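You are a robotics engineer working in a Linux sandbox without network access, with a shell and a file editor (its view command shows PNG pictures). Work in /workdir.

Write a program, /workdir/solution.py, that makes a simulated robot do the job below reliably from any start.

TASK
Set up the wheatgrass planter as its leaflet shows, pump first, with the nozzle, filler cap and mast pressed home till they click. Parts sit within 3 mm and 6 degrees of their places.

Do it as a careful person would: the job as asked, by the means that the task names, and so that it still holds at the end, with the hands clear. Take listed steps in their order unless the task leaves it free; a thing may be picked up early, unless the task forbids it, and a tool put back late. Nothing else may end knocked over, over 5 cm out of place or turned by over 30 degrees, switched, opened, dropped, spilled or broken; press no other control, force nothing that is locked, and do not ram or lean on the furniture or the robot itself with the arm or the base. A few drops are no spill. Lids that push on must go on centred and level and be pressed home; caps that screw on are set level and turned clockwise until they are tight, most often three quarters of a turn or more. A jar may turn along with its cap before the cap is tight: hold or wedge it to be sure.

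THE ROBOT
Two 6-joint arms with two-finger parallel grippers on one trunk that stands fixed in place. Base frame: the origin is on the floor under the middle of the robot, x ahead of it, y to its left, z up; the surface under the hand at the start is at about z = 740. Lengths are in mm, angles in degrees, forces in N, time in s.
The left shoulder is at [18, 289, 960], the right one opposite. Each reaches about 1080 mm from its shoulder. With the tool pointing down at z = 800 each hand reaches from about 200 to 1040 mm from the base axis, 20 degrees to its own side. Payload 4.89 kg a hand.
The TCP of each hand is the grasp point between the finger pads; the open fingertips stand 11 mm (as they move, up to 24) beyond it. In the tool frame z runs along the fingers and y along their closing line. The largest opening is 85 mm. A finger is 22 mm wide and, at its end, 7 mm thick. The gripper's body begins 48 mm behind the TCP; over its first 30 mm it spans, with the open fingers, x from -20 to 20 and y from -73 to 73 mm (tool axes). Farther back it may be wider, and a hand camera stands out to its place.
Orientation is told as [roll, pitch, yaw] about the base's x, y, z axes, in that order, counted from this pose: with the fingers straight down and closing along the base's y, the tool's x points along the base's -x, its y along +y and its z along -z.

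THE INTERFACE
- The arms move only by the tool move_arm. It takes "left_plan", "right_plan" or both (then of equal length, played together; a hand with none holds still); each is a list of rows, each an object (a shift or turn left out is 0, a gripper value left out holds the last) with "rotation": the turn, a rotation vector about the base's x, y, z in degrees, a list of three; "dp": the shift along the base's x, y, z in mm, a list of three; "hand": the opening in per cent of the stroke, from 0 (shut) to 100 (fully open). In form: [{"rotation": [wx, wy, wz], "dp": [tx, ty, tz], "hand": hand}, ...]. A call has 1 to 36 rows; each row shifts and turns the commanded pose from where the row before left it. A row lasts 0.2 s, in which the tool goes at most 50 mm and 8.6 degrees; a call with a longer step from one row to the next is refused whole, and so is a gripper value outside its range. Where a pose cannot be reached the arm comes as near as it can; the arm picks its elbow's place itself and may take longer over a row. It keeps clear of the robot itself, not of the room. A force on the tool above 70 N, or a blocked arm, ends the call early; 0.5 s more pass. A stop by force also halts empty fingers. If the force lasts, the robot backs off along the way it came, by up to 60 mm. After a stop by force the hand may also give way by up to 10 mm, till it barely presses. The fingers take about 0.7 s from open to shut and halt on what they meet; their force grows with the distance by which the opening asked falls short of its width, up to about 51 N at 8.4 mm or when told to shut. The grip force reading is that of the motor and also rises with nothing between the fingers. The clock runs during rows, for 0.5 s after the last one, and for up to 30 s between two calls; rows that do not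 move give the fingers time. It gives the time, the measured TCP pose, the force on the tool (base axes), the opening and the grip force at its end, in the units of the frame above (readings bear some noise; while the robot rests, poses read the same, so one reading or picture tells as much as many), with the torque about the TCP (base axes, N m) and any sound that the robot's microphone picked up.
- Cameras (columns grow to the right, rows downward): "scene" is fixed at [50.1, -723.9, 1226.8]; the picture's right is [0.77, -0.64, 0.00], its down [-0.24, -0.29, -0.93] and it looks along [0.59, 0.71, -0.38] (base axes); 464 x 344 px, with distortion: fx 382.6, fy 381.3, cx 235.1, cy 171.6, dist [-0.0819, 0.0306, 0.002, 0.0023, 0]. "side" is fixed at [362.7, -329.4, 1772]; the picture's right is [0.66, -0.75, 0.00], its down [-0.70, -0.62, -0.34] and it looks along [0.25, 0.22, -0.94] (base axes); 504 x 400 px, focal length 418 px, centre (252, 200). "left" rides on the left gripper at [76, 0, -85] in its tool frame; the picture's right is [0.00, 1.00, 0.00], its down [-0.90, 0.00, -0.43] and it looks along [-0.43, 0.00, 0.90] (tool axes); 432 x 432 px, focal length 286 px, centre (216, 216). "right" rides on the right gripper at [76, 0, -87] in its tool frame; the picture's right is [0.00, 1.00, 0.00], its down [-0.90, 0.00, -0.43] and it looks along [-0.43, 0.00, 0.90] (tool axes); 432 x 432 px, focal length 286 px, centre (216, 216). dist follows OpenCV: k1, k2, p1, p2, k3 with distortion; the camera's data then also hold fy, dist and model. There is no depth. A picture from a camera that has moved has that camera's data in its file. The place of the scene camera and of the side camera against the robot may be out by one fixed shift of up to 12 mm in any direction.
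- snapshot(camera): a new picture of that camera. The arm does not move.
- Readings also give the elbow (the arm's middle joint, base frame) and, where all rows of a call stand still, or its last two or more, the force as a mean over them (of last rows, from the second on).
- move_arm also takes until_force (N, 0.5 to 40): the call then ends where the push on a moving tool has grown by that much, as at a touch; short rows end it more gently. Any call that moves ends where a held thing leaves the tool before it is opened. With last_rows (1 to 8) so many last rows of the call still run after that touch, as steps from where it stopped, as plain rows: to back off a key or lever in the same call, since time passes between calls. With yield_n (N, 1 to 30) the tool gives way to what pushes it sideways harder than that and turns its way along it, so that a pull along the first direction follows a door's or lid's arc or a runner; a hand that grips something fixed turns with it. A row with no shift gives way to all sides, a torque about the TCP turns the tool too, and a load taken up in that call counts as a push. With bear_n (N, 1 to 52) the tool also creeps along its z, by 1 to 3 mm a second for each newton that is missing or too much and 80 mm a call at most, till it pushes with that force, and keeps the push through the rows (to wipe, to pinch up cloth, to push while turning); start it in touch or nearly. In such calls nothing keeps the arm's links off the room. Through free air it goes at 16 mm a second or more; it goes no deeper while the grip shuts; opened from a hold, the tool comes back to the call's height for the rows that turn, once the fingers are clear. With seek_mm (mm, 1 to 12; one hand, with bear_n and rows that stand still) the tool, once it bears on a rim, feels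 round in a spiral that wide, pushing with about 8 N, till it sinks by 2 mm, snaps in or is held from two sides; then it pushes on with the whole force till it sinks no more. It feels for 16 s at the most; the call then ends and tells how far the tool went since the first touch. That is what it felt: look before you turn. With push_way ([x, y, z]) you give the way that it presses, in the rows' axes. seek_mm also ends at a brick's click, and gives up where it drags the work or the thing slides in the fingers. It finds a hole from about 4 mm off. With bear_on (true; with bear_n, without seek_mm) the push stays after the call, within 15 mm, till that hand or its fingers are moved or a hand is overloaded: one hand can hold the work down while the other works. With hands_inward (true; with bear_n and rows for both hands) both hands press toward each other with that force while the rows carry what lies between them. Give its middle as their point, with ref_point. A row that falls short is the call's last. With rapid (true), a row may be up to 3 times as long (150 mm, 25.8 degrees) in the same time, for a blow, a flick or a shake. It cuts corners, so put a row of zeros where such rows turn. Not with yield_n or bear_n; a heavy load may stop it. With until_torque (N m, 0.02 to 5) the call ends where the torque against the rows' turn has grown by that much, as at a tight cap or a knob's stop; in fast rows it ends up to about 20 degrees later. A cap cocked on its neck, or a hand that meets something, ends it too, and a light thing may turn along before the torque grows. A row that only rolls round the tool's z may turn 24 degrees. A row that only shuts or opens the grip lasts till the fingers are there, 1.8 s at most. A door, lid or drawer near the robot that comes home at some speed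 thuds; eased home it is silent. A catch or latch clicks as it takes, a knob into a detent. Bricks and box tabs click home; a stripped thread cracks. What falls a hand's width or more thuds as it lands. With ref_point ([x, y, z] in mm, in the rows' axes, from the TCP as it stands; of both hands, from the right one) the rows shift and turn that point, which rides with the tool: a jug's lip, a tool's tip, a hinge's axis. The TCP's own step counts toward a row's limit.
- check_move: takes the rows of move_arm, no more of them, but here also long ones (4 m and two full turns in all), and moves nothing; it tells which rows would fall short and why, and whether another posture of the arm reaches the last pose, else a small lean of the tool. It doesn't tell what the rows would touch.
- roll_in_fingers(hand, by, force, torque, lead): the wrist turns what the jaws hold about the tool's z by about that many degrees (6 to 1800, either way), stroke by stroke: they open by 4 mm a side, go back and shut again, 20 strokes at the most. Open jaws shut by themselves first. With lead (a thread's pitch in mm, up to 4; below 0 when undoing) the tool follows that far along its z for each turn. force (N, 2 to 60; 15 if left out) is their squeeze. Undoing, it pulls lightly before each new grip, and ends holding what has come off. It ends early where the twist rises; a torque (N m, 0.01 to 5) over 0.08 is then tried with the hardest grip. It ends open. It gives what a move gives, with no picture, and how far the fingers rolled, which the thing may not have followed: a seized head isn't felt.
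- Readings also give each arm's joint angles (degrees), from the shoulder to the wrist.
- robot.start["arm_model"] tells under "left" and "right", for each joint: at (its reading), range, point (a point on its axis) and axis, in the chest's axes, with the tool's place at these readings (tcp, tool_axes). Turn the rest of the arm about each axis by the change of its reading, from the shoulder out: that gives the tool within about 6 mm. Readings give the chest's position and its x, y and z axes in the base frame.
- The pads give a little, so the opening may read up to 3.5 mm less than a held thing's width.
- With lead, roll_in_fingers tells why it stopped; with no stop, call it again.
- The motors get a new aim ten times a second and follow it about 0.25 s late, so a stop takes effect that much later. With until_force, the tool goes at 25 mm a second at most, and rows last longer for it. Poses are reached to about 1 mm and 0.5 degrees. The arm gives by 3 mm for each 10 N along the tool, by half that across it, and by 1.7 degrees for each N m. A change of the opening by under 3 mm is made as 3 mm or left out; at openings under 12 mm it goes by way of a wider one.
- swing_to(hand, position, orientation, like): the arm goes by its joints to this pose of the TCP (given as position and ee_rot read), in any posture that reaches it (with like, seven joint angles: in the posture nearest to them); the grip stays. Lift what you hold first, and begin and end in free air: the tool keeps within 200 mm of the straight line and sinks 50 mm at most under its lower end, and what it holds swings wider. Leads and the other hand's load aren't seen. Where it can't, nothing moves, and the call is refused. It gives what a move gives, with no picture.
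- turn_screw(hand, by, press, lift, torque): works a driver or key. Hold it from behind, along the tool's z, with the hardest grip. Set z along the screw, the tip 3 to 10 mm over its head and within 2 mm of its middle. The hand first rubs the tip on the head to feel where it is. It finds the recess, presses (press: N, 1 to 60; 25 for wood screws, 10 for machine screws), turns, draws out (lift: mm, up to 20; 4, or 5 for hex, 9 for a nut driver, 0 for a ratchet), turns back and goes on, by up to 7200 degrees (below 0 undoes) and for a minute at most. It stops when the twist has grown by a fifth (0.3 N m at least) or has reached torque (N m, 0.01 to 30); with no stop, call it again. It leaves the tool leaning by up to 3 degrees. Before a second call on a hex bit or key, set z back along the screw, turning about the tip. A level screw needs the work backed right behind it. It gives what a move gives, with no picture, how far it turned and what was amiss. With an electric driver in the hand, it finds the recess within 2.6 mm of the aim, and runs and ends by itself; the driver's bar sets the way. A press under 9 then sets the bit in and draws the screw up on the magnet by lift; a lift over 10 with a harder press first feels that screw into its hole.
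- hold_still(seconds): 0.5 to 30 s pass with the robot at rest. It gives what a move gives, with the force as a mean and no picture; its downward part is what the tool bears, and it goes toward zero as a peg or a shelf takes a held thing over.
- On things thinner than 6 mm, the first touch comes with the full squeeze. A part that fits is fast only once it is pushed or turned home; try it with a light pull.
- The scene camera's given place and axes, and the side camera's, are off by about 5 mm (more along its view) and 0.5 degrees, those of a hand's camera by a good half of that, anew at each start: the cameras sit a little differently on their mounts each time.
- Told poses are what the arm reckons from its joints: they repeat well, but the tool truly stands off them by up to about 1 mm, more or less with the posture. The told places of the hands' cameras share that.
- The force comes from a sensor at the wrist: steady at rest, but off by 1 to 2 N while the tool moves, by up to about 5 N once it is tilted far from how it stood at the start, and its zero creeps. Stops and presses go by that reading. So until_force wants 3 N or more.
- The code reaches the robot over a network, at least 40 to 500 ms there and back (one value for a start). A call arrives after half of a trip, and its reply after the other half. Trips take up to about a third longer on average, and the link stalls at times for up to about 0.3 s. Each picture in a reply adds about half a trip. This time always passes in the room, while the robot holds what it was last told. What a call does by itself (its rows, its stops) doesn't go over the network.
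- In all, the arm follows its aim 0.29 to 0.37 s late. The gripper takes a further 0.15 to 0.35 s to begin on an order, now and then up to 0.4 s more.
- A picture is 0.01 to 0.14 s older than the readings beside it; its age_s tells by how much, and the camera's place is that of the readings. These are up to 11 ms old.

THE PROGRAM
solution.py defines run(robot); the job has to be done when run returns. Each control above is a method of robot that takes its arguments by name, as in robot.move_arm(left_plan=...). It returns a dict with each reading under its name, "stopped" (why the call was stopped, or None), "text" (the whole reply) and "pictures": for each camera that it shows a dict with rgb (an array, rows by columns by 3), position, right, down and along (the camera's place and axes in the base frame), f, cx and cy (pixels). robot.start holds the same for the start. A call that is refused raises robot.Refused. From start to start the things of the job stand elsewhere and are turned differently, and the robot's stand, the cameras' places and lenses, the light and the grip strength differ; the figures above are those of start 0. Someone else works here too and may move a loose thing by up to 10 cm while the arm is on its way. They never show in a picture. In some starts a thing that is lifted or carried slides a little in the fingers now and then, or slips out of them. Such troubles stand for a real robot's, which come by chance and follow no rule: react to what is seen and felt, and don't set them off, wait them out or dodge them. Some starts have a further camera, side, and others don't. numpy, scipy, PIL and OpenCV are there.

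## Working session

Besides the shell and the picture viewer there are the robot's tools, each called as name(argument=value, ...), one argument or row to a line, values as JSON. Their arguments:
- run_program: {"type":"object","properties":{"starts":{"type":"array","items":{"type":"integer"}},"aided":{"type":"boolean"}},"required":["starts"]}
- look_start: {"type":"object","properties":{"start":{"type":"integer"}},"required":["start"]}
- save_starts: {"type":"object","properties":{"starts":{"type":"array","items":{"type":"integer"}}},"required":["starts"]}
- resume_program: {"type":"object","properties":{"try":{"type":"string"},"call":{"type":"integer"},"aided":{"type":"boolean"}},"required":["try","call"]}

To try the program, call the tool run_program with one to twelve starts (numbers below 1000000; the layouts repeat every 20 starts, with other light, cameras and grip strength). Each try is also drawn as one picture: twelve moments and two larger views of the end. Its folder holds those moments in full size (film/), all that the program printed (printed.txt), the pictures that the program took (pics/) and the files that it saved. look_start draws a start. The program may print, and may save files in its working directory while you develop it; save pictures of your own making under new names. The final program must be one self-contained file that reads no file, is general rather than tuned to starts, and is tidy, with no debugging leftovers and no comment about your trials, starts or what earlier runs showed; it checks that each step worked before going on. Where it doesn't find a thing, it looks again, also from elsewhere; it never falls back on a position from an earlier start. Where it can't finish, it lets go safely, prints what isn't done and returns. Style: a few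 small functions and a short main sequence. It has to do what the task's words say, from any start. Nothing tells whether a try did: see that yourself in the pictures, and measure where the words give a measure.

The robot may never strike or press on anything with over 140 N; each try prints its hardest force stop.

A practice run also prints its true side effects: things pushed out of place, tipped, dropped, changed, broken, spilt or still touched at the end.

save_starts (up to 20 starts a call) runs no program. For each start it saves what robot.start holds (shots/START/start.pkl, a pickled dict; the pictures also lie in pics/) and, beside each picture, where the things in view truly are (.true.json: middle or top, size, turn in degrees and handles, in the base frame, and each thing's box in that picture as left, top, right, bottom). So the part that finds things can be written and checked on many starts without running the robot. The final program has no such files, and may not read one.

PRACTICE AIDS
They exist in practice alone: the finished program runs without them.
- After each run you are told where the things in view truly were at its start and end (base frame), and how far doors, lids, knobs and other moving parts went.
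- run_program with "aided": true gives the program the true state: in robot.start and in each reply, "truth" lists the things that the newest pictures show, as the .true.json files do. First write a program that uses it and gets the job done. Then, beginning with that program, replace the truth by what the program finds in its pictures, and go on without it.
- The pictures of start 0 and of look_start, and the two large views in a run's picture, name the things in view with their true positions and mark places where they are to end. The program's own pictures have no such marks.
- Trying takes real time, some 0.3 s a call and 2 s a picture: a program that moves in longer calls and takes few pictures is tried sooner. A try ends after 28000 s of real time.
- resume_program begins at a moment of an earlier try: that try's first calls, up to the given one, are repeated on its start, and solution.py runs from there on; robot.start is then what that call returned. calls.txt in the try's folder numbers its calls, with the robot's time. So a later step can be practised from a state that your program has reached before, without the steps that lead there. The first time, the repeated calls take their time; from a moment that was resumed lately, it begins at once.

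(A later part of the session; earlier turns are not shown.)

```bash
cd /workdir && cat src/c_arm.py
```

```text
# ---------------------------------------------------------------- the arms

class Blocked(Trouble):
    """The hand did not get where it was sent."""


class Dropped(Trouble):
    """The part has left the fingers."""

    def __init__(self, part):
        super().__init__(f'the {part.name} slipped out of the fingers')
        self.at = part.at


def rows_along(path):
    return [{'dp': (b[:3, 3] - a[:3, 3]).tolist(),
             'rotation': Rotation.from_matrix(b[:3, :3] @ a[:3, :3].T).as_rotvec(degrees=True).tolist()}
            for a, b in zip(path, path[1:])]


class Arm:
    """One arm with its hand and camera. The hand's pose has z up and its camera towards -x."""
    STRETCH = 808

    def __init__(self, robot, side):
        self.robot, self.side = robot, side
        self.sign = 1 if side == 'left' else -1
        self.base = np.add(robot.start['chest position'], robot.start['arm_model'][side]['point'][0])
        self.mount = np.zeros(6)
        self.load = None        # the part in the fingers, with its pose in the hand's frame
        self.clicked = False
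        self.read(robot.start)
        self.aim = self.at

    def read(self, reply):
        self.at = pose(reply[self.side + '_position'])
        self.at[:3, :3] = Rotation.from_euler('xyz', reply[self.side + '_ee_rot'], degrees=True).as_matrix()
        self.opening, self.force = reply[self.side + '_grip_width'], reply[self.side + '_ft_force'][2]
        self.stopped = reply.get('stopped')
        self.gripping = reply[self.side + '_finger_force'] > 3
        self.clicked |= any(sound in str(reply.get('heard')) for sound in ('snap', 'click'))

    def look(self):
        picture = self.robot.snapshot(camera=self.side)['pictures'][self.side]
        return View(picture, self.at, self.opening, self.mount)

    def wrist(self, at):
        """The wrist's bearing from the shoulder, the arm's stretch and the wrist's height over the hand."""
        offset = at[:3, 3] + 242 * at[:3, 2] - self.base
        level = max(np.hypot(*offset[:2]), 140)
        bearing = np.arctan2(offset[1], offset[0]) + self.sign * np.arcsin(133 / level)
        lean = np.arctan2(at[0, 2] * np.cos(bearing) + at[1, 2] * np.sin(bearing), at[2, 2])
        out, up = np.sqrt(level ** 2 - 133 ** 2) - 100 * np.cos(lean), offset[2] + 100 * np.sin(lean)
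        return np.degrees(bearing), np.hypot(out, up), min(up, offset[2]) + self.base[2] - at[2, 3]

    def forearm(self, at):
        """A box round the forearm's end, and its frame; it hangs low if the hand points away from the robot."""
        bearing, _, height = self.wrist(at)
        frame = pose((*apply(at, UP * 242)[:2], at[2, 3] + height), bearing)
        return np.array([(-160, -40, *sorted((-45 * self.sign, 185 * self.sign)), -55, 55)]), frame

    def winding(self, at):
        """The hand's yaw as the last joint reaches it."""
        bearing = self.wrist(at)[0]
        return bearing + wrap(yaw_of(at) - bearing)

    def reaches(self, at):
        bearing, stretch, height = self.wrist(at)
        return stretch < self.STRETCH and height > 130 and abs(wrap(yaw_of(at) - bearing)) < 165

    def confirms(self, at):
        """Whether the robot, too, finds a pose with a leaning hand within reach."""
        if tilt_of(at) < 10:
            return True
        path = self.between(self.aim, self.drawn_in(moved(at, UP * 120)), np.linspace(0, 1, 8)) + [at]
        return 'every row is in reach' in self.robot.check_move(**{self.side + '_plan': rows_along(path)})['text']

    def drawn_in(self, at):
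        """The pose, brought towards the shoulder as far as it is beyond reach."""
        while self.wrist(at)[1] > self.STRETCH:
            at = moved(at, unit((self.base - at[:3, 3]) * (1, 1, 0)) * 3)
        return at

    def between(self, start, goal, shares):
        """Poses on the way from one to another, turning the way that the last joint allows."""
        ends = np.array([[*at[:3, 3], self.winding(at),
                          *Rotation.from_matrix((at @ pose(yaw=-yaw_of(at)))[:3, :3]).as_rotvec(degrees=True)]
                         for at in (start, goal)])
        return [pose(values[:3], values[3], values[4:]) for values in ends[0] + np.outer(shares, ends[1] - ends[0])]

    def rows(self, *goals):
        """Rows that lead through the goals, easing into and out of each stretch."""
        path, stride = [self.aim], 30 if self.load else 45
        for goal in goals:
            start = path[-1]
            turn = abs(self.winding(goal) - self.winding(start)) + 70 * np.linalg.norm(goal[:3, 2] - start[:3, 2])
            count = int(1.5 * max(np.linalg.norm(goal[:3, 3] - start[:3, 3]) / stride, turn / 8)) + 1
            shares = np.arange(1, count + 1) / count
            path += self.between(start, goal, shares ** 2 * (3 - 2 * shares))
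        return rows_along(path)

    def play(self, rows, **options):
        """Plays rows; tells whether they were cut short."""
        for first in range(0, len(rows), 36):
            reply = self.robot.move_arm(**{self.side + '_plan': rows[first:first + 36]}, **options)
            self.read(reply)
            for row in rows[first:first + 36]:
                self.aim = moved(self.aim, row.get('dp', (0, 0, 0)), row.get('rotation', (0, 0, 0)))
            short = bool(self.stopped) or not close_to(self.aim, self.at, 4, 3)
            if short or 'bear_n' in options:
                self.aim = moved(self.at, -UP * .3 * max(self.force, 0))    # the arm gives under a load
            if self.load and ('left the tool' in str(self.stopped) or not self.gripping):
                load, self.load = self.load, None
                raise Dropped(load.under(self.at))
            if short:
                return True
        return False

    def move(self, *goals, opening=None, **options):
        rows = self.rows(*goals)
        if opening is not None:
            rows[0]['hand'] = min(opening / .85, 100)
        if self.play(rows, **options) and close_to(self.at, goals[-1], 25, 10) and 'force' not in str(self.stopped):
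            self.play(self.rows(goals[-1]), until_force=8)
        if not close_to(self.at, goals[-1], 5, 4):
            raise Blocked(f'the {self.side} arm did not get where it was sent')

    def rise(self, height):
        if height > self.at[2, 3]:
            self.move(self.drawn_in(moved(self.aim, UP * (height - self.aim[2, 3]))))

    def lower(self, depth, force=5):
        """Goes down by a depth at most, and tells whether it touched something on the way."""
        count = int(depth / 4) + 1
        return self.play([{'dp': [0, 0, -depth / count]}] * count, until_force=force)

    def press(self, force):
        self.play([{}] * 16, bear_n=force, push_way=[0, 0, -1])
        self.play(self.rows(self.at))

    def open_to(self, opening):
        self.load = None
        self.play([{'hand': min(opening / .85, 100)}])
```

```bash
cd /workdir && sed -n 1,330p src/d_job.py
```

```text
# ---------------------------------------------------------------- the room

def gaps(boxes, at, points):
    """For each box of a hand that comes down from above, the distance to the nearest of some points."""
    points = points[np.linalg.norm(points[:, :2] - at[:2, 3], axis=1) < 230]
    if tilt_of(at) > 10:
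        points = np.vstack([points - UP * depth for depth in (0, 20, 45, 90, 160)])
    local = (points - at[:3, 3]) @ at[:3, :3]
    beyond = np.maximum(np.maximum(boxes[:, None, ::2] - local, (local - boxes[:, None, 1::2]) * (1, 1, 0)), 0)
    return np.linalg.norm(beyond, axis=2).min(1, initial=99)


def covered(parts, points, margin=0.):
    """Which points lie over or next to one of some parts."""
    inside = np.zeros(len(points), bool)
    for part in parts:
        frame = np.linalg.inv(pose(part.at[:3, 3], yaw_of(part.at)))
        extent, offsets = apply(frame, part.points())[:, :2], apply(frame, points)[:, :2]
        inside |= ((offsets > extent.min(0) - margin) & (offsets < extent.max(0) + margin)).all(1)
    return inside


class Room:
    """What is known of the table and the things on it."""

    def __init__(self):
        self.table = 740.
        self.tank = None
        self.loose = []
        self.fitted = []        # parts with their poses in the planter's frame
        self.clutter = np.zeros((0, 3))
        self.ghosts = []        # where a part seemed to be, but was not when seen from near

    @property
    def decked(self):
        return any(part.name == 'deck' for part in self.fitted)

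    def to_do(self):
        return [(name, seat) for name, seat in STEPS if not any(np.allclose(part.at[:3, 3], seat) for part in self.fitted)]

    def parts(self):
        planter = [] if self.tank is None else [Part('tank', self.tank)]
        return planter + [part.under(self.tank) for part in self.fitted] + self.loose

    def obstacles(self, but=None):
        points = np.vstack([np.zeros((0, 3))] + [part.points() for part in self.parts() if part is not but])
        return np.unique((points / 2).round() * 2, axis=0)

    def risk(self, boxes, at, obstacles, wanted):
        """A cost that is 1 for a touch and falls by the factor e for each wanted gap."""
        return (np.exp(-gaps(boxes, at, obstacles) / wanted).max()
                + np.exp(-gaps(boxes, at, self.clutter) / 12).sum() / 30)

    def stock(self, views):
        """Finds the tank and the loose parts, and marks what else stands on the table."""
        for name in ('tank', 'leaflet', 'holder', 'hood', 'pot', 'pod', 'dome', 'float', 'cap', 'nozzle', 'pump'):
            count = max(sum(name == step for step, _ in STEPS), 1)
            hits = search(name, stances(name, self.table), TABLE, views, count,
                          lambda points: covered(self.parts(), points, 4))
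            found = [Part(name, at) for value, at in hits if value > .4]
            note(name, ' '.join('%.2f' % value for value, _ in hits))
            if name != 'tank':
                self.loose += found
            elif found:
                self.tank = found[0].at
            else:
                raise Trouble('the tank is not to be seen')
        grid = np.stack(np.meshgrid(np.arange(280, 1120, 6), np.arange(-560, 620, 6), [self.table]), -1).reshape(-1, 3)
        self.clutter = grid[cluttered(views, grid) & ~covered(self.parts(), grid, 22)]
        self.clutter[:, 2] += np.where(self.clutter[:, 0] > self.loose[0].at[0, 3] + 60, 270, 155)
        for part in self.loose:
            if part.name == 'holder':   # it shows better than the shiny mast that stands in it
                part.name, self.clutter = 'mast', np.vstack([self.clutter, apply(part.at, HOLDER[:, :3]) + UP * 32])

    def within(self, points):
        """Which points lie well in or over the tank with its socket."""
        points = apply(np.linalg.inv(self.tank), points)[..., :2]
        return np.any([((points > top[:, :2].min(0) + 3) & (points < top[:, :2].max(0) - 3)).all(-1)
                       for top in (BRIM, BOSS)], 0)

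    def beside_planter(self, views):
        """The views without those parts of the table that the planter hides."""
        bodies = [apply(self.tank, points) for points in [BRIM[:, :3], BOSS[:, :3], *map(Part.points, self.fitted)]]
        return [view.without(bodies) for view in views]

    def spot(self, name, area, views):
        """The best score for a part that is not accounted for, on the table or in the planter, and that part."""
        known = [part for part in self.parts() if part.name == name]
        outside = search(name, stances(name, self.table, True), area, self.beside_planter(views), 3,
                         lambda points: covered(self.loose, points, -4) | self.within(points))
        levels = [70] if self.decked else [4, 40] if name == 'nozzle' else [4]
        inside = search(ON_DECK.get(name, name), [at for z in levels for at in stances(name, self.table + z, True)],
                        area, views, 1, lambda points: covered(known, points) | ~self.within(points))
        hits = [hit for hit in outside if self.within(Part(name, hit[1]).points()).mean() < .05] + inside
        hits = [(value - .1 * sum(apart(at, ghost) < 50 for ghost in self.ghosts), at) for value, at in hits]
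        note('  spot', name, [(round(value, 2), at[:3, 3].round(), round(tilt_of(at))) for value, at in hits])
        value, at = max(hits, key=lambda hit: hit[0], default=(0, None))
        return value, Part(name, at, views)

    def free_places(self, near, side, wanted):
        """A few places with a wanted radius of bare table, on the left (1) or the right (-1) side."""
        grid = np.stack(np.meshgrid(np.arange(360, 900, 30), self.tank[1, 3] + np.arange(-360, 300, 30)), -1).reshape(-1, 2)
        grid = grid[grid[:, 1] * side > -130]
        things = np.vstack([self.obstacles(), self.clutter])[:, :2]
        free = np.array([np.linalg.norm(things - place, axis=1).min() for place in grid])
        merit = np.minimum(free, wanted) - np.linalg.norm(grid - near[:2, 3], axis=1) / 20
        places = [(value, pose((*place, self.table))) for value, place, gap in zip(merit, grid, free) if gap > 45]
        return [at for _, at in distinct(places, 5, 80, 360)]


# ---------------------------------------------------------------- ways to hold a part

MOST_LEAN = 56


def sag(at, width, boxes=slice(None)):
    """The height of the lowest corner of the hand."""
    return min(apply(at, corners(box))[:, 2].min() for box in hand_boxes(width)[boxes])


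def holds(part):
    """Frames in a part at which it can be held, with y along the closing line, each with the width there."""
    kind = part.kind
    if part.upright:
        return ([(pose(kind.grip, yaw), kind.width) for yaw in range(0, 360, 180 if kind.period else 10)]
                + [(pose(grip, yaw), width) for grip, width in CROSSWISE.get(part.name, ()) for yaw in (90, 270)])
    frames = [pose(UP * height, yaw) for height in FALLEN[part.name][1] for yaw in range(0, 360, 90 if kind.period else 10)]
    return [(frame, np.ptp(between_heights(part.shape, frame[2, 3] - 14, frame[2, 3] + 14)[:, :3] @ frame[:3, 1]))
            for frame in frames if abs((part.at @ frame)[2, 1]) < .05]


def rough_holds(part):
    """Upright frames at which the fingers get round a fallen part in any way, to take it out of a corner."""
    points = part.points()
    for yaw in range(0, 360, 15):
        frame = pose((points.min(0) + points.max(0)) / 2, yaw)
        x, y, _ = apply(np.linalg.inv(frame), points).T
        for shift in range(-16, 17, 8):
            between = y[np.abs(x - shift) < 9]
            if len(between) and .9 * np.ptp(y) < np.ptp(between) < 62:
                yield frame @ pose((shift, (between.min() + between.max()) / 2, 0)), np.ptp(between)


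def grasps(part):
    """The hand's poses that hold a part, each with the width between the fingers."""
    depth, leans = (0, range(-32, 33, 8)) if part.upright else (7, range(-180, 180, 5))
    floor = part.points()[:, 2].min() + (part.kind.grip[2] if part.upright else 1.5)
    ways = [(part.at @ frame, width, leans) for frame, width in holds(part)]
    if not part.upright:
        ways += [(frame, width, range(-30, 31, 15)) for frame, width in rough_holds(part)]
    for frame, width, leans in ways:
        for lean in leans:
            at = frame @ pose(turn=(0, lean, 0)) @ pose(UP * (fingertip(width) - depth))
            if tilt_of(at) < MOST_LEAN and sag(at, width) > floor - 10:
                yield moved(at, UP * max(floor - sag(at, width), 0)), width


def askew(load):
    """Whether the fingers do not close square to a part's axis, so that it may turn between them."""
    return abs(load.at[1, 2]) > .05


def footing(load, width):
    """The most upright pose in which the hand can leave its load on the plane z = 0, or None."""
    if askew(load):
        return moved(load.at, -UP * min(load.points()[:, 2].min(), sag(pose(), width) - 1))
    for tilt in (0, 90, -90, 180) if load.name in FALLEN else (0,):
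        rest = resting(load.name, tilt * load.at[1, :3])
        hand = rest @ np.linalg.inv(load.at)
        if tilt_of(hand) < MOST_LEAN and sag(hand, width) > (-7 if tilt else 1):
            return moved(rest, UP * max(1 - sag(hand, width), 0))
    return None


def fit_to_place(load):
    """Whether a part can go to its seat as it is held; only the tall ones leave room for a leaning hand."""
    crosswise = load.name in CROSSWISE and abs(load.at[1, 1]) < .5
    return not crosswise and tilt_of(load.at) < (MOST_LEAN if load.name in ('deck', 'mast', 'hood') else 10)


# ---------------------------------------------------------------- the job

SPARE_ATTEMPTS = 20
PROBES = [np.zeros(3)] + [apply(pose(yaw=yaw), (radius, 0, 0))
                          for radius in (1, 2) for yaw in (0, 180, 60, 240, 120, 300)]


class Job:
    def __init__(self, robot):
        self.arms = [Arm(robot, side) for side in ('left', 'right')]
        self.arm = self.arms[0]     # the one at work
        self.room = Room()
        self.laid = []              # the poses in which parts were set aside

    # ------------------------------------------------------------ getting about

    def park(self, arm):
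        arm.rise(self.room.table + 290 if self.room.tank is None else self.room.table + 240)
        arm.move(pose((430, 430 * arm.sign, self.room.table + 300)))

    def use(self, arm):
        """Makes an arm the one at work, with the other one out of its way."""
        if arm is not self.arm:
            self.park(self.arm)
        self.arm = arm
        return arm

    def travel(self, goal, opening=None):
        """Goes up, across and down to a goal by a way that clears all things."""
        arm, routes = self.arm, []
        boxes, obstacles, start = hand_boxes(opening or arm.opening), self.room.obstacles(), arm.aim
        if arm.load:
            boxes = np.vstack([boxes, np.stack([arm.load.points().min(0), arm.load.points().max(0)], 1).ravel()])
        near = min(start[0, 3], goal[0, 3])
        for extra in range(0, 240, 20):
            height = max(start[2, 3], goal[2, 3]) + extra
            up, over = (arm.drawn_in(moved(at, UP * (height - at[2, 3]))) for at in (start, goal))
            for via in ([], [moved(at, (near - at[0, 3], 0, 0)) for at in (up, over) if at[0, 3] > near + 40]):
                way = [up, *via, over]
                risks = [self.room.risk(boxes, at, obstacles, 8) for a, b in zip(way, way[1:])
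                         for at in arm.between(a, b, np.linspace(0, 1, 14))]
                routes.append((max(risks) + np.mean(risks) + extra / 600 + .02 * len(via), way))
            if extra / 600 > min(cost for cost, _ in routes):
                break
        way = min(routes, key=lambda route: route[0])[1]
        if way[0][2, 3] > start[2, 3] + 70 and apart(way[0], start) > 1:
            way.insert(0, arm.drawn_in(moved(start, UP * 60)))
        last = len(way)
        if way[-1][2, 3] > goal[2, 3] + 70 and apart(way[-1], goal) > 1:
            way.append(arm.drawn_in(moved(goal, UP * 60)))
        if self.room.risk(boxes, goal, obstacles, 8) < .1:
            arm.move(*way, goal, opening=opening)
        else:
            arm.move(*way[:last], opening=opening)
            arm.move(*way[last:], goal, until_force=8)

    # ------------------------------------------------------------ finding things

    def sweep(self, arm, again):
        """Pictures of an arm's half of the table; a second sweep takes them from other places."""
        views = []
        self.use(arm).rise(self.room.table + 290)
        for x, y, pitch in ((400, 40, 0), (400, 230, 0), (600, 230, 0), (800, 230, -8), (600, 40, 0)):
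            at = pose((x - 60 * again, 50 + (y + 90 * again) * arm.sign, self.room.table + 290), 0, (0, pitch, 0))
            arm.move(arm.drawn_in(at), opening=85)
            views.append(arm.look())
        return views

    def look_at(self, point, distance, yaw=0, pitch=0):
        """A picture with a point a little above its middle."""
        at = pose(yaw=yaw, turn=(0, pitch, 0))
        offset = np.array([76, 0, -86]) + np.array([-.34, 0, .94]) * distance
        self.travel(self.arm.drawn_in(moved(at, point + apply(at, offset))))
        return self.arm.look()

    def look_around(self, near, shifts=((10, -60), (10, 60))):
        """Pictures of what lies around a place."""
        views = []
        for shift in shifts:
            at = pose((*(near[:2, 3] + shift), self.room.table + 240))
            self.travel(self.arm.drawn_in(at), None if self.arm.load else 85)
            views.append(self.arm.look())
        return views

    def feel_table(self, deck):
        """Measures the table's height by a light touch on the deck's handle."""
        arm, top = self.arm, deck @ pose((*HANDLE, KINDS['deck'].height + fingertip(0)))
        arm.move(moved(top, UP * 170), moved(top, UP * 12), opening=0)
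        if arm.lower(24, 4):
            self.room.table = deck[2, 3] + arm.at[2, 3] - top[2, 3]
        arm.move(moved(top, UP * 200), opening=85)

    def survey(self, again=False):
        """Calibrates both cameras on the deck and finds all things."""
        room, views, deck = self.room, [], None
        self.park(self.arms[1])
        for arm in self.arms:
            sweep = self.sweep(arm, again)
            if deck is None:
                hits = search('deck', stances('deck', room.table), TABLE, sweep)
                if not hits or hits[0][0] < .25:
                    raise Trouble('the deck is not to be seen')
                deck = hits[0][1]
            close = [self.look_at(deck[:3, 3], *way) for way in ((330, 0, -28), (300, 80), (300, -80), (300,))]
            if not views:
                deck = calibrate(sweep + close, deck, 10)[1]
                self.feel_table(deck)
                deck[2, 3] = room.table
            arm.mount, deck = calibrate(sweep + close, deck, 0)
            views += sweep
        room.loose = [Part('deck', deck)]
        note('table %.1f' % room.table, *[arm.mount.round(1) for arm in self.arms])
        room.stock(views)

    def lookouts(self, near):
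        """Pictures to search, each set with its area: around a place, around the planter, the whole table."""
        if near is not None:
            yield self.look_around(near), around(near, 160)
        ring = (-10, -150), (170, -150), (170, 150), (-10, 150)
        yield self.look_around(self.room.tank, ring), around(self.room.tank, 240)
        for again in (True, False):
            arms = sorted(self.arms, key=lambda arm: arm is not self.arm)
            yield [view for arm in arms for view in self.sweep(arm, again)], TABLE

    def find(self, name, near=None):
        """Looks for a missing part, and for those near it that are no longer as they stood."""
        room, sightings = self.room, []
        for views, area in self.lookouts(near):
            for other in [part for part in room.loose if near is not None and apart(part.at, near) < 110]:
                if score(other.shape, other.at, views) < .3:
                    room.loose.remove(other)
                    value, part = room.spot(other.name, around(other.at, 110), views)
                    room.loose.append(part if value > .5 else other)
            value, part = room.spot(name, area, views)
            if value > .6:
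                break
            if value > .42:
                sightings.append((value - (0 if near is None else apart(part.at, near) / 2000), part))
        else:
            if not sightings:
                raise Trouble(f'the {name} is not to be seen')
            part = max(sightings, key=lambda sighting: sighting[0])[1]
        room.loose.append(part)
        return part

    def refind(self, part, view):
        """Updates a part's pose from a close picture; tells whether it is there."""
        room, views, name = self.room, part.views + [view], part.name
```

```bash
cd /workdir && sed -n 331,700p src/d_job.py; cat src/z_dev.py
```

```text
        if room.within(part.points().mean(0)):
            name = ON_DECK.get(name, name)
        elif part.views:
            views = room.beside_planter(views)
        bases = stances(part.name, part.points()[:, 2].min(), fallen=bool(part.views))
        area = around(part.at, 14) if part.upright else around(pose(part.points().mean(0)), part.kind.height)
        others = [other for other in room.parts() if other.name == part.name and other is not part]
        for value, at in search(name, bases, area, views, 1, lambda points: covered(others, points)):
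            seen = Part(name, at)
            hidden = views[-1].sees(view.project(seen.points())).mean() < .3
            note(f'  {part.name} close', round(value, 2), (at - part.at)[:2, 3].round(1), round(tilt_of(at)), 'hidden' if hidden else '')
            if value > .6 if hidden else value > .45 and score(seen.shape, at, views[-1:]) > .25:
                part.at, part.views = at, part.views and part.views + [view]
                return True
        return False

    def sight_planter(self, views, may_search=True):
        """Updates the planter's pose; if it is not where it stood, it is looked for."""
        room = self.room
        shape = np.vstack([RIM, placed(DECK_TOP, pose(UP * 62))]) if room.decked else RIM
        views = [view.without([part.under(room.tank).points() for part in room.fitted[3:]] + self.carried(view.hand))
                 for view in views]
        tries = [room.tank]
        if not may_search:
            shifts = np.stack(np.meshgrid(np.arange(-120, 121, 6), np.arange(-120, 121, 6), [0.]), -1).reshape(-1, 3)
            for yaw in range(-32, 33, 4):
                turned = moved(room.tank, turn=(0, 0, yaw))
                tries.append(moved(turned, shifts[scores(placed(shape[::4], turned), shifts, views, 5).argmax()]))
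        fits = [fit(shape, at, views, LEVEL, (4, 2, 1.2) if may_search else (8, 4, 2, 1.2)) for at in tries]
        value, at = max(((score(shape, at, views), at) for at in fits), key=lambda hit: hit[0])
        note(f'  planter {value:.2f}', (at - room.tank)[:2, 3].round(1), round(yaw_of(at), 1))
        if value > .35:
            room.tank = at
        elif may_search:
            self.sight_planter(self.look_around(room.tank), False)
        else:
            raise Trouble('the planter is not to be seen')

    def sight_hole(self, name, view):
        """Corrects the aim by a narrow hole's own edge, since the deck has play, and by the float's tip."""
        arm, views = self.arm, [view.without(self.carried(view.hand))]
        hole = fit(NARROW[name], self.room.tank, views, LEVEL[:2])
        note(f'  hole {score(NARROW[name], hole, views):.2f}', (hole - self.room.tank)[:2, 3].round(1))
        if score(NARROW[name], hole, views) > .5:
            self.room.tank = hole
        if name == 'float':
            tip = fit(STEM, arm.at @ arm.load.at, [view], LEVEL[:2])
            note(f'  tip {score(STEM, tip, [view]):.2f}', (tip - arm.at @ arm.load.at)[:2, 3].round(1))
            if score(STEM, tip, [view]) > .4:
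                arm.load.at = np.linalg.inv(arm.at) @ tip

    def carried(self, hand):
        return [self.arm.load.under(hand).points()] if self.arm.load else []

    # ------------------------------------------------------------ picking

    def seatings(self, arm, load, seat):
        """The turns in which an arm can bring a load to its seat, each with the hand's pose there."""
        period = load.kind.period
        yaws = range(0, 360, period) if period else yaw_of(load.at) + np.arange(0, 360, 15)
        for yaw in yaws if fit_to_place(load) else ():
            at = self.room.tank @ pose(seat, yaw) @ np.linalg.inv(load.at)
            if arm.reaches(at):
                yield yaw, at

    def options(self, part, arm, failed=()):
        """The ways in which an arm can take a part, cheapest first: cost, pose, width and opening."""
        options, obstacles = [], self.room.obstacles(part)
        for at, width in grasps(part):
            load = Part(part.name, np.linalg.inv(at) @ part.at)
            direct = any(self.seatings(arm, load, self.room.to_do()[0][1]))
            rest = pose() if direct else footing(load, width)
            if rest is not None and arm.reaches(at) and arm.reaches(moved(at, UP * 50)):
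                cost = (tilt_of(at) / (25 if part.upright else 300) + abs(arm.winding(at)) / 2000
                        + .5 * (not direct) + tilt_of(rest) / 150 + .5 * askew(load)
                        + 2 * any(close_to(at, other, 8, 25) for other in failed)
                        + self.room.risk(*arm.forearm(at), obstacles, 12))
                if cost < min((option[0] for option in options), default=9) + .3:
                    options += [(cost + extra + 3 * self.room.risk(hand_boxes(width + spare), at, obstacles, 5),
                                 at, width, width + spare) for spare, extra in ((16, 0), (9, .2))]
        return sorted(options, key=lambda option: option[0])

    def plan_grasp(self, part, failed):
        """Chooses the arm and gives the hand's pose and opening for the safest way to take a part."""
        arms = sorted(self.arms, key=lambda arm: arm.wrist(pose(part.at[:3, 3]))[1] - 60 * (arm is self.arm))
        for arm in arms:
            for cost, at, width, opening in self.options(part, arm, failed)[:24]:
                if self.use(arm).confirms(at):
                    note(f'  plan {cost:.2f} lean {tilt_of(at):.0f}')
                    return at, opening
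        raise Trouble(f'the {part.name} is out of reach')

    def grip(self, part, at, width):
        """Comes down around a part and shuts the fingers on it; tells whether they hold it."""
        arm, start, opening = self.arm, self.arm.aim, self.arm.opening
        arm.move(moved(at, UP * (start[2, 3] - at[2, 3])))
        if not arm.lower(start[2, 3] - at[2, 3]) or arm.at[2, 3] < at[2, 3] + 1.5:
            load = part.under(np.linalg.inv(arm.at))
            load.at[1, 3] -= (np.linalg.inv(arm.at) @ at)[1, 3]     # the fingers centre it
            for size in np.arange(width, 18 if askew(load) else width - 1, -3.5):
                arm.open_to(size - part.kind.squeeze)
                if arm.gripping:
                    break
            if arm.gripping and size - 4.5 < arm.opening < width + 3:
                arm.load = load
                return True
            arm.open_to(opening)
        note('  grip failed', (arm.at - at)[:3, 3].round(1))
        arm.rise(start[2, 3])
        return False

    def approach(self, part, at, opening):
        """Brings the open hand over a part; tells whether the part is seen there."""
        clearance = part.points()[:, 2].max() + 14 - sag(at, opening, slice(1))
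        try:
            self.travel(self.arm.drawn_in(moved(at, UP * clearance)), opening)
        except Blocked:
            note('  blocked', self.arm.at[:3, 3].round())
            self.arm.rise(self.arm.at[2, 3] + 60)
            return False
        return self.refind(part, self.arm.look())

    def pick(self, part):
        room, failed = self.room, []
        for _ in range(8):
            planned, opening = self.plan_grasp(part, failed)
            if self.approach(part, planned, opening):
                at, width = min(grasps(part), key=lambda way: apart(way[0], planned) + angle_between(way[0], planned)
                                + 8 * askew(part.under(np.linalg.inv(way[0]))))
                if not close_to(at, planned, 6, 15):
                    continue
                if self.grip(part, at, width):
                    room.loose.remove(part)
                    room.ghosts = []
                    return
            else:
                room.ghosts.append(part.at)
            failed.append(planned)
            room.loose.remove(part)
            part = self.find(part.name, part.at)
        raise Trouble(f'the {part.name} could not be taken')

    def set_aside(self):
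        """Puts the load on a free place of the table, as upright as the hand can bring it; gives its pose."""
        arm, room, load, options = self.arm, self.room, self.arm.load, []
        rest, obstacles, opening = footing(load, arm.opening), room.obstacles(), arm.opening + 14
        wanted, reach = (65, 100) if askew(load) else (130, 1000)    # a poor hold does not last far
        for place in room.free_places(arm.at, arm.sign, wanted) if rest is not None else []:
            for yaw in range(0, 360, 30):
                part = Part(load.name, place @ pose(yaw=yaw) @ rest)
                at = part.at @ np.linalg.inv(load.at)
                if arm.reaches(moved(at, UP * 80)) and arm.reaches(at) and arm.reaches(pose(place[:3, 3] + UP * 120)):
                    cost = (room.risk(hand_boxes(opening), at, obstacles, 12) + room.risk(*arm.forearm(at), obstacles, 12)
                            + apart(at, arm.at) / reach + abs(arm.winding(at) - arm.winding(arm.at)) / 900)
                    if not part.upright:    # it should lie so that it can be stood up next, and not as before
                        cost += min((option[0] for option in self.options(part, arm)), default=9)
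                        cost += .5 * sum(close_to(part.at, earlier, 120, 45) for earlier in self.laid)
                    options.append((cost, at, part))
        for cost, at, part in sorted(options, key=lambda option: option[0])[:24]:
            if arm.confirms(at):
                note(f'  aside {cost:.2f}', part.at[:3, 3].round(), round(tilt_of(part.at)), round(tilt_of(at)))
                self.travel(moved(at, UP * 25))
                arm.lower(27 if part.upright else 25, 4)
                arm.open_to(opening)
                arm.rise(at[2, 3] + 80)
                self.laid.append(part.at)
                return part.at
        raise Trouble(f'there is no room to put the {load.name} down')

    # ------------------------------------------------------------ placing

    def plan_place(self, seat):
        """The load with that pose in the planter's frame which leaves most room for the hand, or None."""
        arm, room, obstacles = self.arm, self.room, self.room.obstacles()
        options = [(room.risk(hand_boxes(arm.opening + 8), at, obstacles, 3)
                    + abs(wrap(yaw_of(at) - yaw_of(room.tank))) / 500, yaw)
                   for yaw, at in self.seatings(arm, arm.load, seat)]
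        return Part(arm.load.name, pose(seat, min(options)[1])) if options else None

    def regard_load(self, view):
        """Corrects the load's pose for a slide between the fingers."""
        arm = self.arm
        shape, at = TENON if arm.load.name == 'mast' else arm.load.kind.shape, arm.at @ arm.load.at
        seen = fit(shape, at, [view], LOOSE[2:3], (10, 3, 1.5))
        before, after = score(shape, at, [view]), score(shape, seen, [view])
        note('  HELD', arm.load.at.round(3).tolist())
        note(f'  held {before:.2f} {after:.2f} {seen[2, 3] - at[2, 3]:.1f}')
        if abs(seen[2, 3] - at[2, 3]) > 2 and after > max(before + .15, .45):
            arm.load.at = np.linalg.inv(arm.at) @ seen

    def seat_pose(self, target, rise=0.):
        """The hand's pose with the load in its seat, or that far over it."""
        return moved(self.room.tank @ target.at @ np.linalg.inv(self.arm.load.at), UP * rise)

    def gap(self, target):
        return self.arm.at[2, 3] - self.seat_pose(target)[2, 3]

    def aim_at(self, target):
        """Brings the load over its seat, after a look at both."""
        arm, entry = self.arm, target.kind.entry
        rise = max(entry + 25, self.room.table + 190 - self.seat_pose(target)[2, 3])
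        self.travel(arm.drawn_in(self.seat_pose(target, rise)))
        view = arm.look()
        self.regard_load(view)
        if target.name != 'hood':
            self.sight_planter([view])
        if target.name in NARROW:
            self.sight_hole(target.name, view)
        if apart(arm.at, self.seat_pose(target)) > 5:
            self.travel(self.seat_pose(target, entry + 25))

    def insert(self, target):
        """Lowers the load into its seat by touch, trying around it if it catches; tells whether it is in."""
        arm, kind = self.arm, target.kind
        arm.clicked, inside = False, 12 if kind.clicks else min(kind.entry / 2, 10)
        for shift in PROBES:
            start = moved(self.seat_pose(target, kind.entry + 10), shift)
            arm.move(moved(start, UP * (arm.at[2, 3] - start[2, 3])), start)
            touched = arm.lower(kind.entry + 20)
            note('  touch', touched, (arm.at - self.seat_pose(target))[:3, 3].round(1))
            if not touched or self.gap(target) > kind.entry + 10:
                return False
            if self.gap(target) > (inside if kind.clicks else 2.5):
                arm.press(kind.nudge)
                note('  press', (arm.at - self.seat_pose(target))[:3, 3].round(1))
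            if self.gap(target) > inside:
                self.regard_load(arm.look())
            if self.gap(target) <= inside:
                return True
            arm.rise(start[2, 3])
        return False

    def press_home(self, target):
        """Presses a part down with the shut fingertips; tells whether it has clicked or is down."""
        arm = self.arm
        top = pose(apply(self.room.tank @ target.at, UP * (target.kind.height + fingertip(0))), yaw_of(arm.at))
        for force in (44, 52) if target.kind.clicks else (20,):
            arm.move(moved(top, UP * 45), moved(top, UP * 22), opening=0)
            arm.lower(26)
            arm.press(force)
            note('  top press', arm.clicked, (arm.at - top)[:3, 3].round(1))
            gap = arm.at[2, 3] - top[2, 3]
            arm.rise(max(self.room.table + 190, top[2, 3] + 45))
            if arm.clicked:
                break
        return arm.clicked or gap < 2

    def is_seated(self, target, views):
        shape, at = SEATED.get(target.name, target.kind.shape), self.room.tank @ target.at
        if target.name == 'pod':    # its brown is lost against the pot, but its seeds are not
            note('  seated', shows(views, apply(at, SEEDS), 'yellow').mean().round(2))
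            return shows(views, apply(at, SEEDS), 'yellow').mean() > .1
        seen = fit(shape, at, views, LEVEL[:3 if target.kind.period else 2], (3, 1.5))
        note(f'  seated {score(shape, seen, views):.2f}', (seen - at)[:2, 3].round(1))
        return score(shape, seen, views) > .5 and close_to(seen, at, 4, 6)

    def verify(self, part, views):
        """Strikes a fitted part off unless the views, or else new ones from above, show it in its seat."""
        if not self.is_seated(part, views):
            views = self.look_around(self.room.tank @ part.at)
            self.sight_planter(views)
            if not self.is_seated(part, views):
                self.room.fitted.remove(part)
        return part in self.room.fitted

    def bring_in(self, target):
        """Gets the load into its seat, with a new look at the planter if need be; tells whether it is in."""
        for _ in range(2):
            with suppress(Blocked):
                self.aim_at(target)
                if self.insert(target):
                    return True
            self.arm.rise(self.arm.at[2, 3] + target.kind.entry + 25)
            self.sight_planter(self.look_around(self.room.tank), False)
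        return False

    def leave(self, target):
        """Presses the load home if it is to click and lets go; tells whether it is seen in its seat."""
        arm, room, kind = self.arm, self.room, target.kind
        if kind.clicks:
            arm.press(35)
            note('  push', arm.clicked, (arm.at - self.seat_pose(target))[:3, 3].round(1))
        arm.open_to(arm.opening + 8)
        arm.rise(max(room.table + 190, (room.tank @ target.at)[2, 3] + kind.height + 55))
        if (kind.clicks or target.name == 'hood') and not (arm.clicked or self.press_home(target)):
            return False
        room.fitted.append(target)
        view = arm.look()
        if target.name not in ('mast', 'hood'):
            self.sight_planter([view])
        return self.verify(target, [view])

    def install(self, name, seat):
        """Makes one attempt at fitting a part; if it fails, the part is looked for again."""
        room = self.room
        known = [part for part in room.loose if part.name == name]
        known.sort(key=lambda part: (not room.within(part.at[:3, 3]), not part.upright, part.at[1, 3]))
        self.pick(known[0] if known else self.find(name))
        try:
            target = self.plan_place(seat)
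            if target is None or not self.bring_in(target):
                self.find(name, self.set_aside())
            elif not self.leave(target):
                self.find(name, room.tank @ target.at)
        except Dropped as drop:
            note('  dropped at', drop.at[:3, 3].round())
            if room.decked and apart(drop.at, room.tank) < 250:
                self.review()
            self.find(name, drop.at)

    def review(self):
        """Looks the planter over from the front, and strikes off the parts that have left their seats."""
        room = self.room
        views = [self.look_at(apply(room.tank, UP * 90), 320, yaw, -20) for yaw in (-15, 15)]
        self.sight_planter(views)
        for part in [part for part in room.fitted if part.name in ('dome', 'float', 'cap')]:
            if not self.verify(part, views):
                self.find(part.name, room.tank @ part.at)

    def assemble(self):
        """Goes through the leaflet's steps, always taking the first one that is not done."""
        for _ in range(len(self.room.to_do()) + SPARE_ATTEMPTS):
            if not self.room.to_do():
                return
            if self.room.to_do()[0][0] == 'mast':   # after it the hand no longer gets at the deck
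                self.review()
            note(*self.room.to_do()[0])
            self.install(*self.room.to_do()[0])

    def stand_clear(self, errors):
        """Puts down what the hand still holds and takes the arm away."""
        with suppress(*errors):
            if self.arm.load:
                self.set_aside()
        with suppress(*errors):
            if self.arm.load:
                self.arm.lower(self.arm.at[2, 3] - self.room.table)
                self.arm.open_to(self.arm.opening + 14)
            self.park(self.arm)


def run(robot):
    job, errors = Job(robot), (Trouble, robot.Refused)
    for setbacks in range(3):
        try:
            if job.room.tank is None:
                job.survey(again=setbacks % 2)
            job.assemble()
            break
        except errors as trouble:
            print(f'Setback: {trouble}.')
        finally:
            job.stand_clear(errors)
    left = ', '.join(name for name, _ in job.room.to_do())
    print(f'Not in place: {left}.' if left else 'The planter is set up.')


# ---- development harness (not in the final file)
import json as _json, time as _time, traceback as _tb, builtins as _b
_run = run
_log = []
def print(*a):
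    _log.append(' '.join(str(x) for x in a).replace('np.float64', '').replace('array', ''))
note = print
class _Spy:
    def __init__(s, robot):
        s.r, s.start, s.Refused, s.n, s.calls = robot, robot.start, robot.Refused, 0, []
    def __getattr__(s, name):
        def call(**kw):
            r = getattr(s.r, name)(**kw); s.n += 1
            keep = {k: v for k, v in r.items() if k not in ('pictures', 'text', 'chest axes', 'chest position') and 'elbow' not in k}
            s.calls.append(dict(n=s.n, name=name, log=len(_log), kw={k: (len(v) if 'plan' in k else v) for k, v in kw.items()},
                dp=[np.sum([r.get('dp', (0, 0, 0)) for r in v], 0).round(2) for k, v in kw.items() if 'plan' in k], **keep))
            if name == 'snapshot': _log.append('    [pic %d %s]' % (s.n, kw['camera']))
            if r.get('heard') or (r.get('stopped') and 'until_force' not in kw): _log.append('    [%d heard %s; stopped %s]' % (s.n, r.get('heard'), r.get('stopped')))
            return r
        return call
import pickle as _pk
_views = []
_look = Arm.look
def _look2(self):
    v = _look(self); _views.append(dict(n=self.robot.n, side=self.side, hand=self.at, opening=self.opening, mount=self.mount, room=_pk.dumps([(p.name, p.at) for p in _job[0].room.parts()]), table=_job[0].room.table)); return v
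Arm.look = _look2
_job = []
_init = Job.__init__
def _init2(self, robot):
    _init(self, robot); _job.append(self)
Job.__init__ = _init2
def run(robot):
    spy = _Spy(robot); t0 = _time.time()
    try:
        _run(spy)
    except Exception:
        _log.append(_tb.format_exc())
    _json.dump(spy.calls, open('calls.json', 'w'), default=lambda o: np.asarray(o).tolist())
    _pk.dump(dict(views=_views, mounts={a.side: a.mount for a in _job[0].arms}, clutter=_job[0].room.clutter, table=_job[0].room.table), open('views.pkl', 'wb'))
    open('log.txt', 'w').write('\n'.join(_log) + '\n')
    _b.print('\n'.join([l for l in _log if not l.startswith('    [pic')][-2:]), '| calls', spy.n, 'real %.0f s' % (_time.time() - t0))
DROP_TEST = True
_SKIP = ('deck', 'hood')
def _drop_test(robot):
    """full job in which each part is let go once on its way to the planter"""
    job = Job(robot); job.survey(); room = job.room
    rng = np.random.default_rng(int(abs(robot.start['left_position'][0]) * 1000 + robot.start['pictures']['left']['rgb'].sum()) % 100000); res = []
    done, t0 = set(), _time.time()
    def aim_at(target):
        arm, key = job.arm, (target.name, *target.at[:3, 3].round())
        if key not in done and target.name not in _SKIP and rng.random() < .7:
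            done.add(key)
            goal = job.seat_pose(target); way = (goal - arm.aim)[:3, 3] * (1, 1, 0); share = rng.uniform(0, 1)
            at = moved(arm.aim, way * share); at[2, 3] = max(room.table + 190, arm.aim[2, 3] + 115, goal[2, 3] + target.kind.entry + 25)
            step = unit(way) * min(rng.uniform(0, 35), np.linalg.norm(way) * min(share, 1.05 - share) / 3)
            job.travel(arm.drawn_in(moved(at, -3 * step)))
            load, arm.load = arm.load, None
            arm.play([{'dp': step.tolist()}, {'dp': step.tolist(), 'hand': min((arm.opening + 10) / .85, 100)}] + [{'dp': step.tolist()}] * 3)
            note('  TESTDROP')
            raise Dropped(load.under(moved(arm.at, -step)))
        done.add(key)
        Job.aim_at(job, target)
    job.aim_at = aim_at
    count = {}
    while room.to_do() and _time.time() - t0 < 7000:
        name, seat = room.to_do()[0]; note(name, seat); count[name, seat] = count.get((name, seat), 0) + 1
        try:
            if count[name, seat] > 7: raise Trouble('too many attempts')
            job.install(name, seat)
        except (Trouble, robot.Refused) as e:
            if count[name, seat] <= 7 and (name, seat, 1) not in count:
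                note('  SETBACK', e); count[name, seat, 1] = 1; job.stand_clear((Trouble, robot.Refused)); continue
            note('  FAILED', e); res.append(f'{name}:{robot.n}')
            room.loose = [p for p in room.loose if p.name != name or p.upright and not room.within(p.at[:3, 3]) and not p.views]
            STEPS[:] = [s for s in STEPS if s not in room.to_do() or s[1][:2] != seat[:2]]
            job.stand_clear((Trouble, robot.Refused))
            if name in ('deck', 'pump', 'nozzle') and not room.decked:
                room.fitted += [Part('nozzle', pose((*CRADLE, 34)))] * (2 - len(room.fitted))
    note('result drops', sum('TESTDROP' in l for l in _log), 'failed', *res)
if DROP_TEST:
    _run = _drop_test
```

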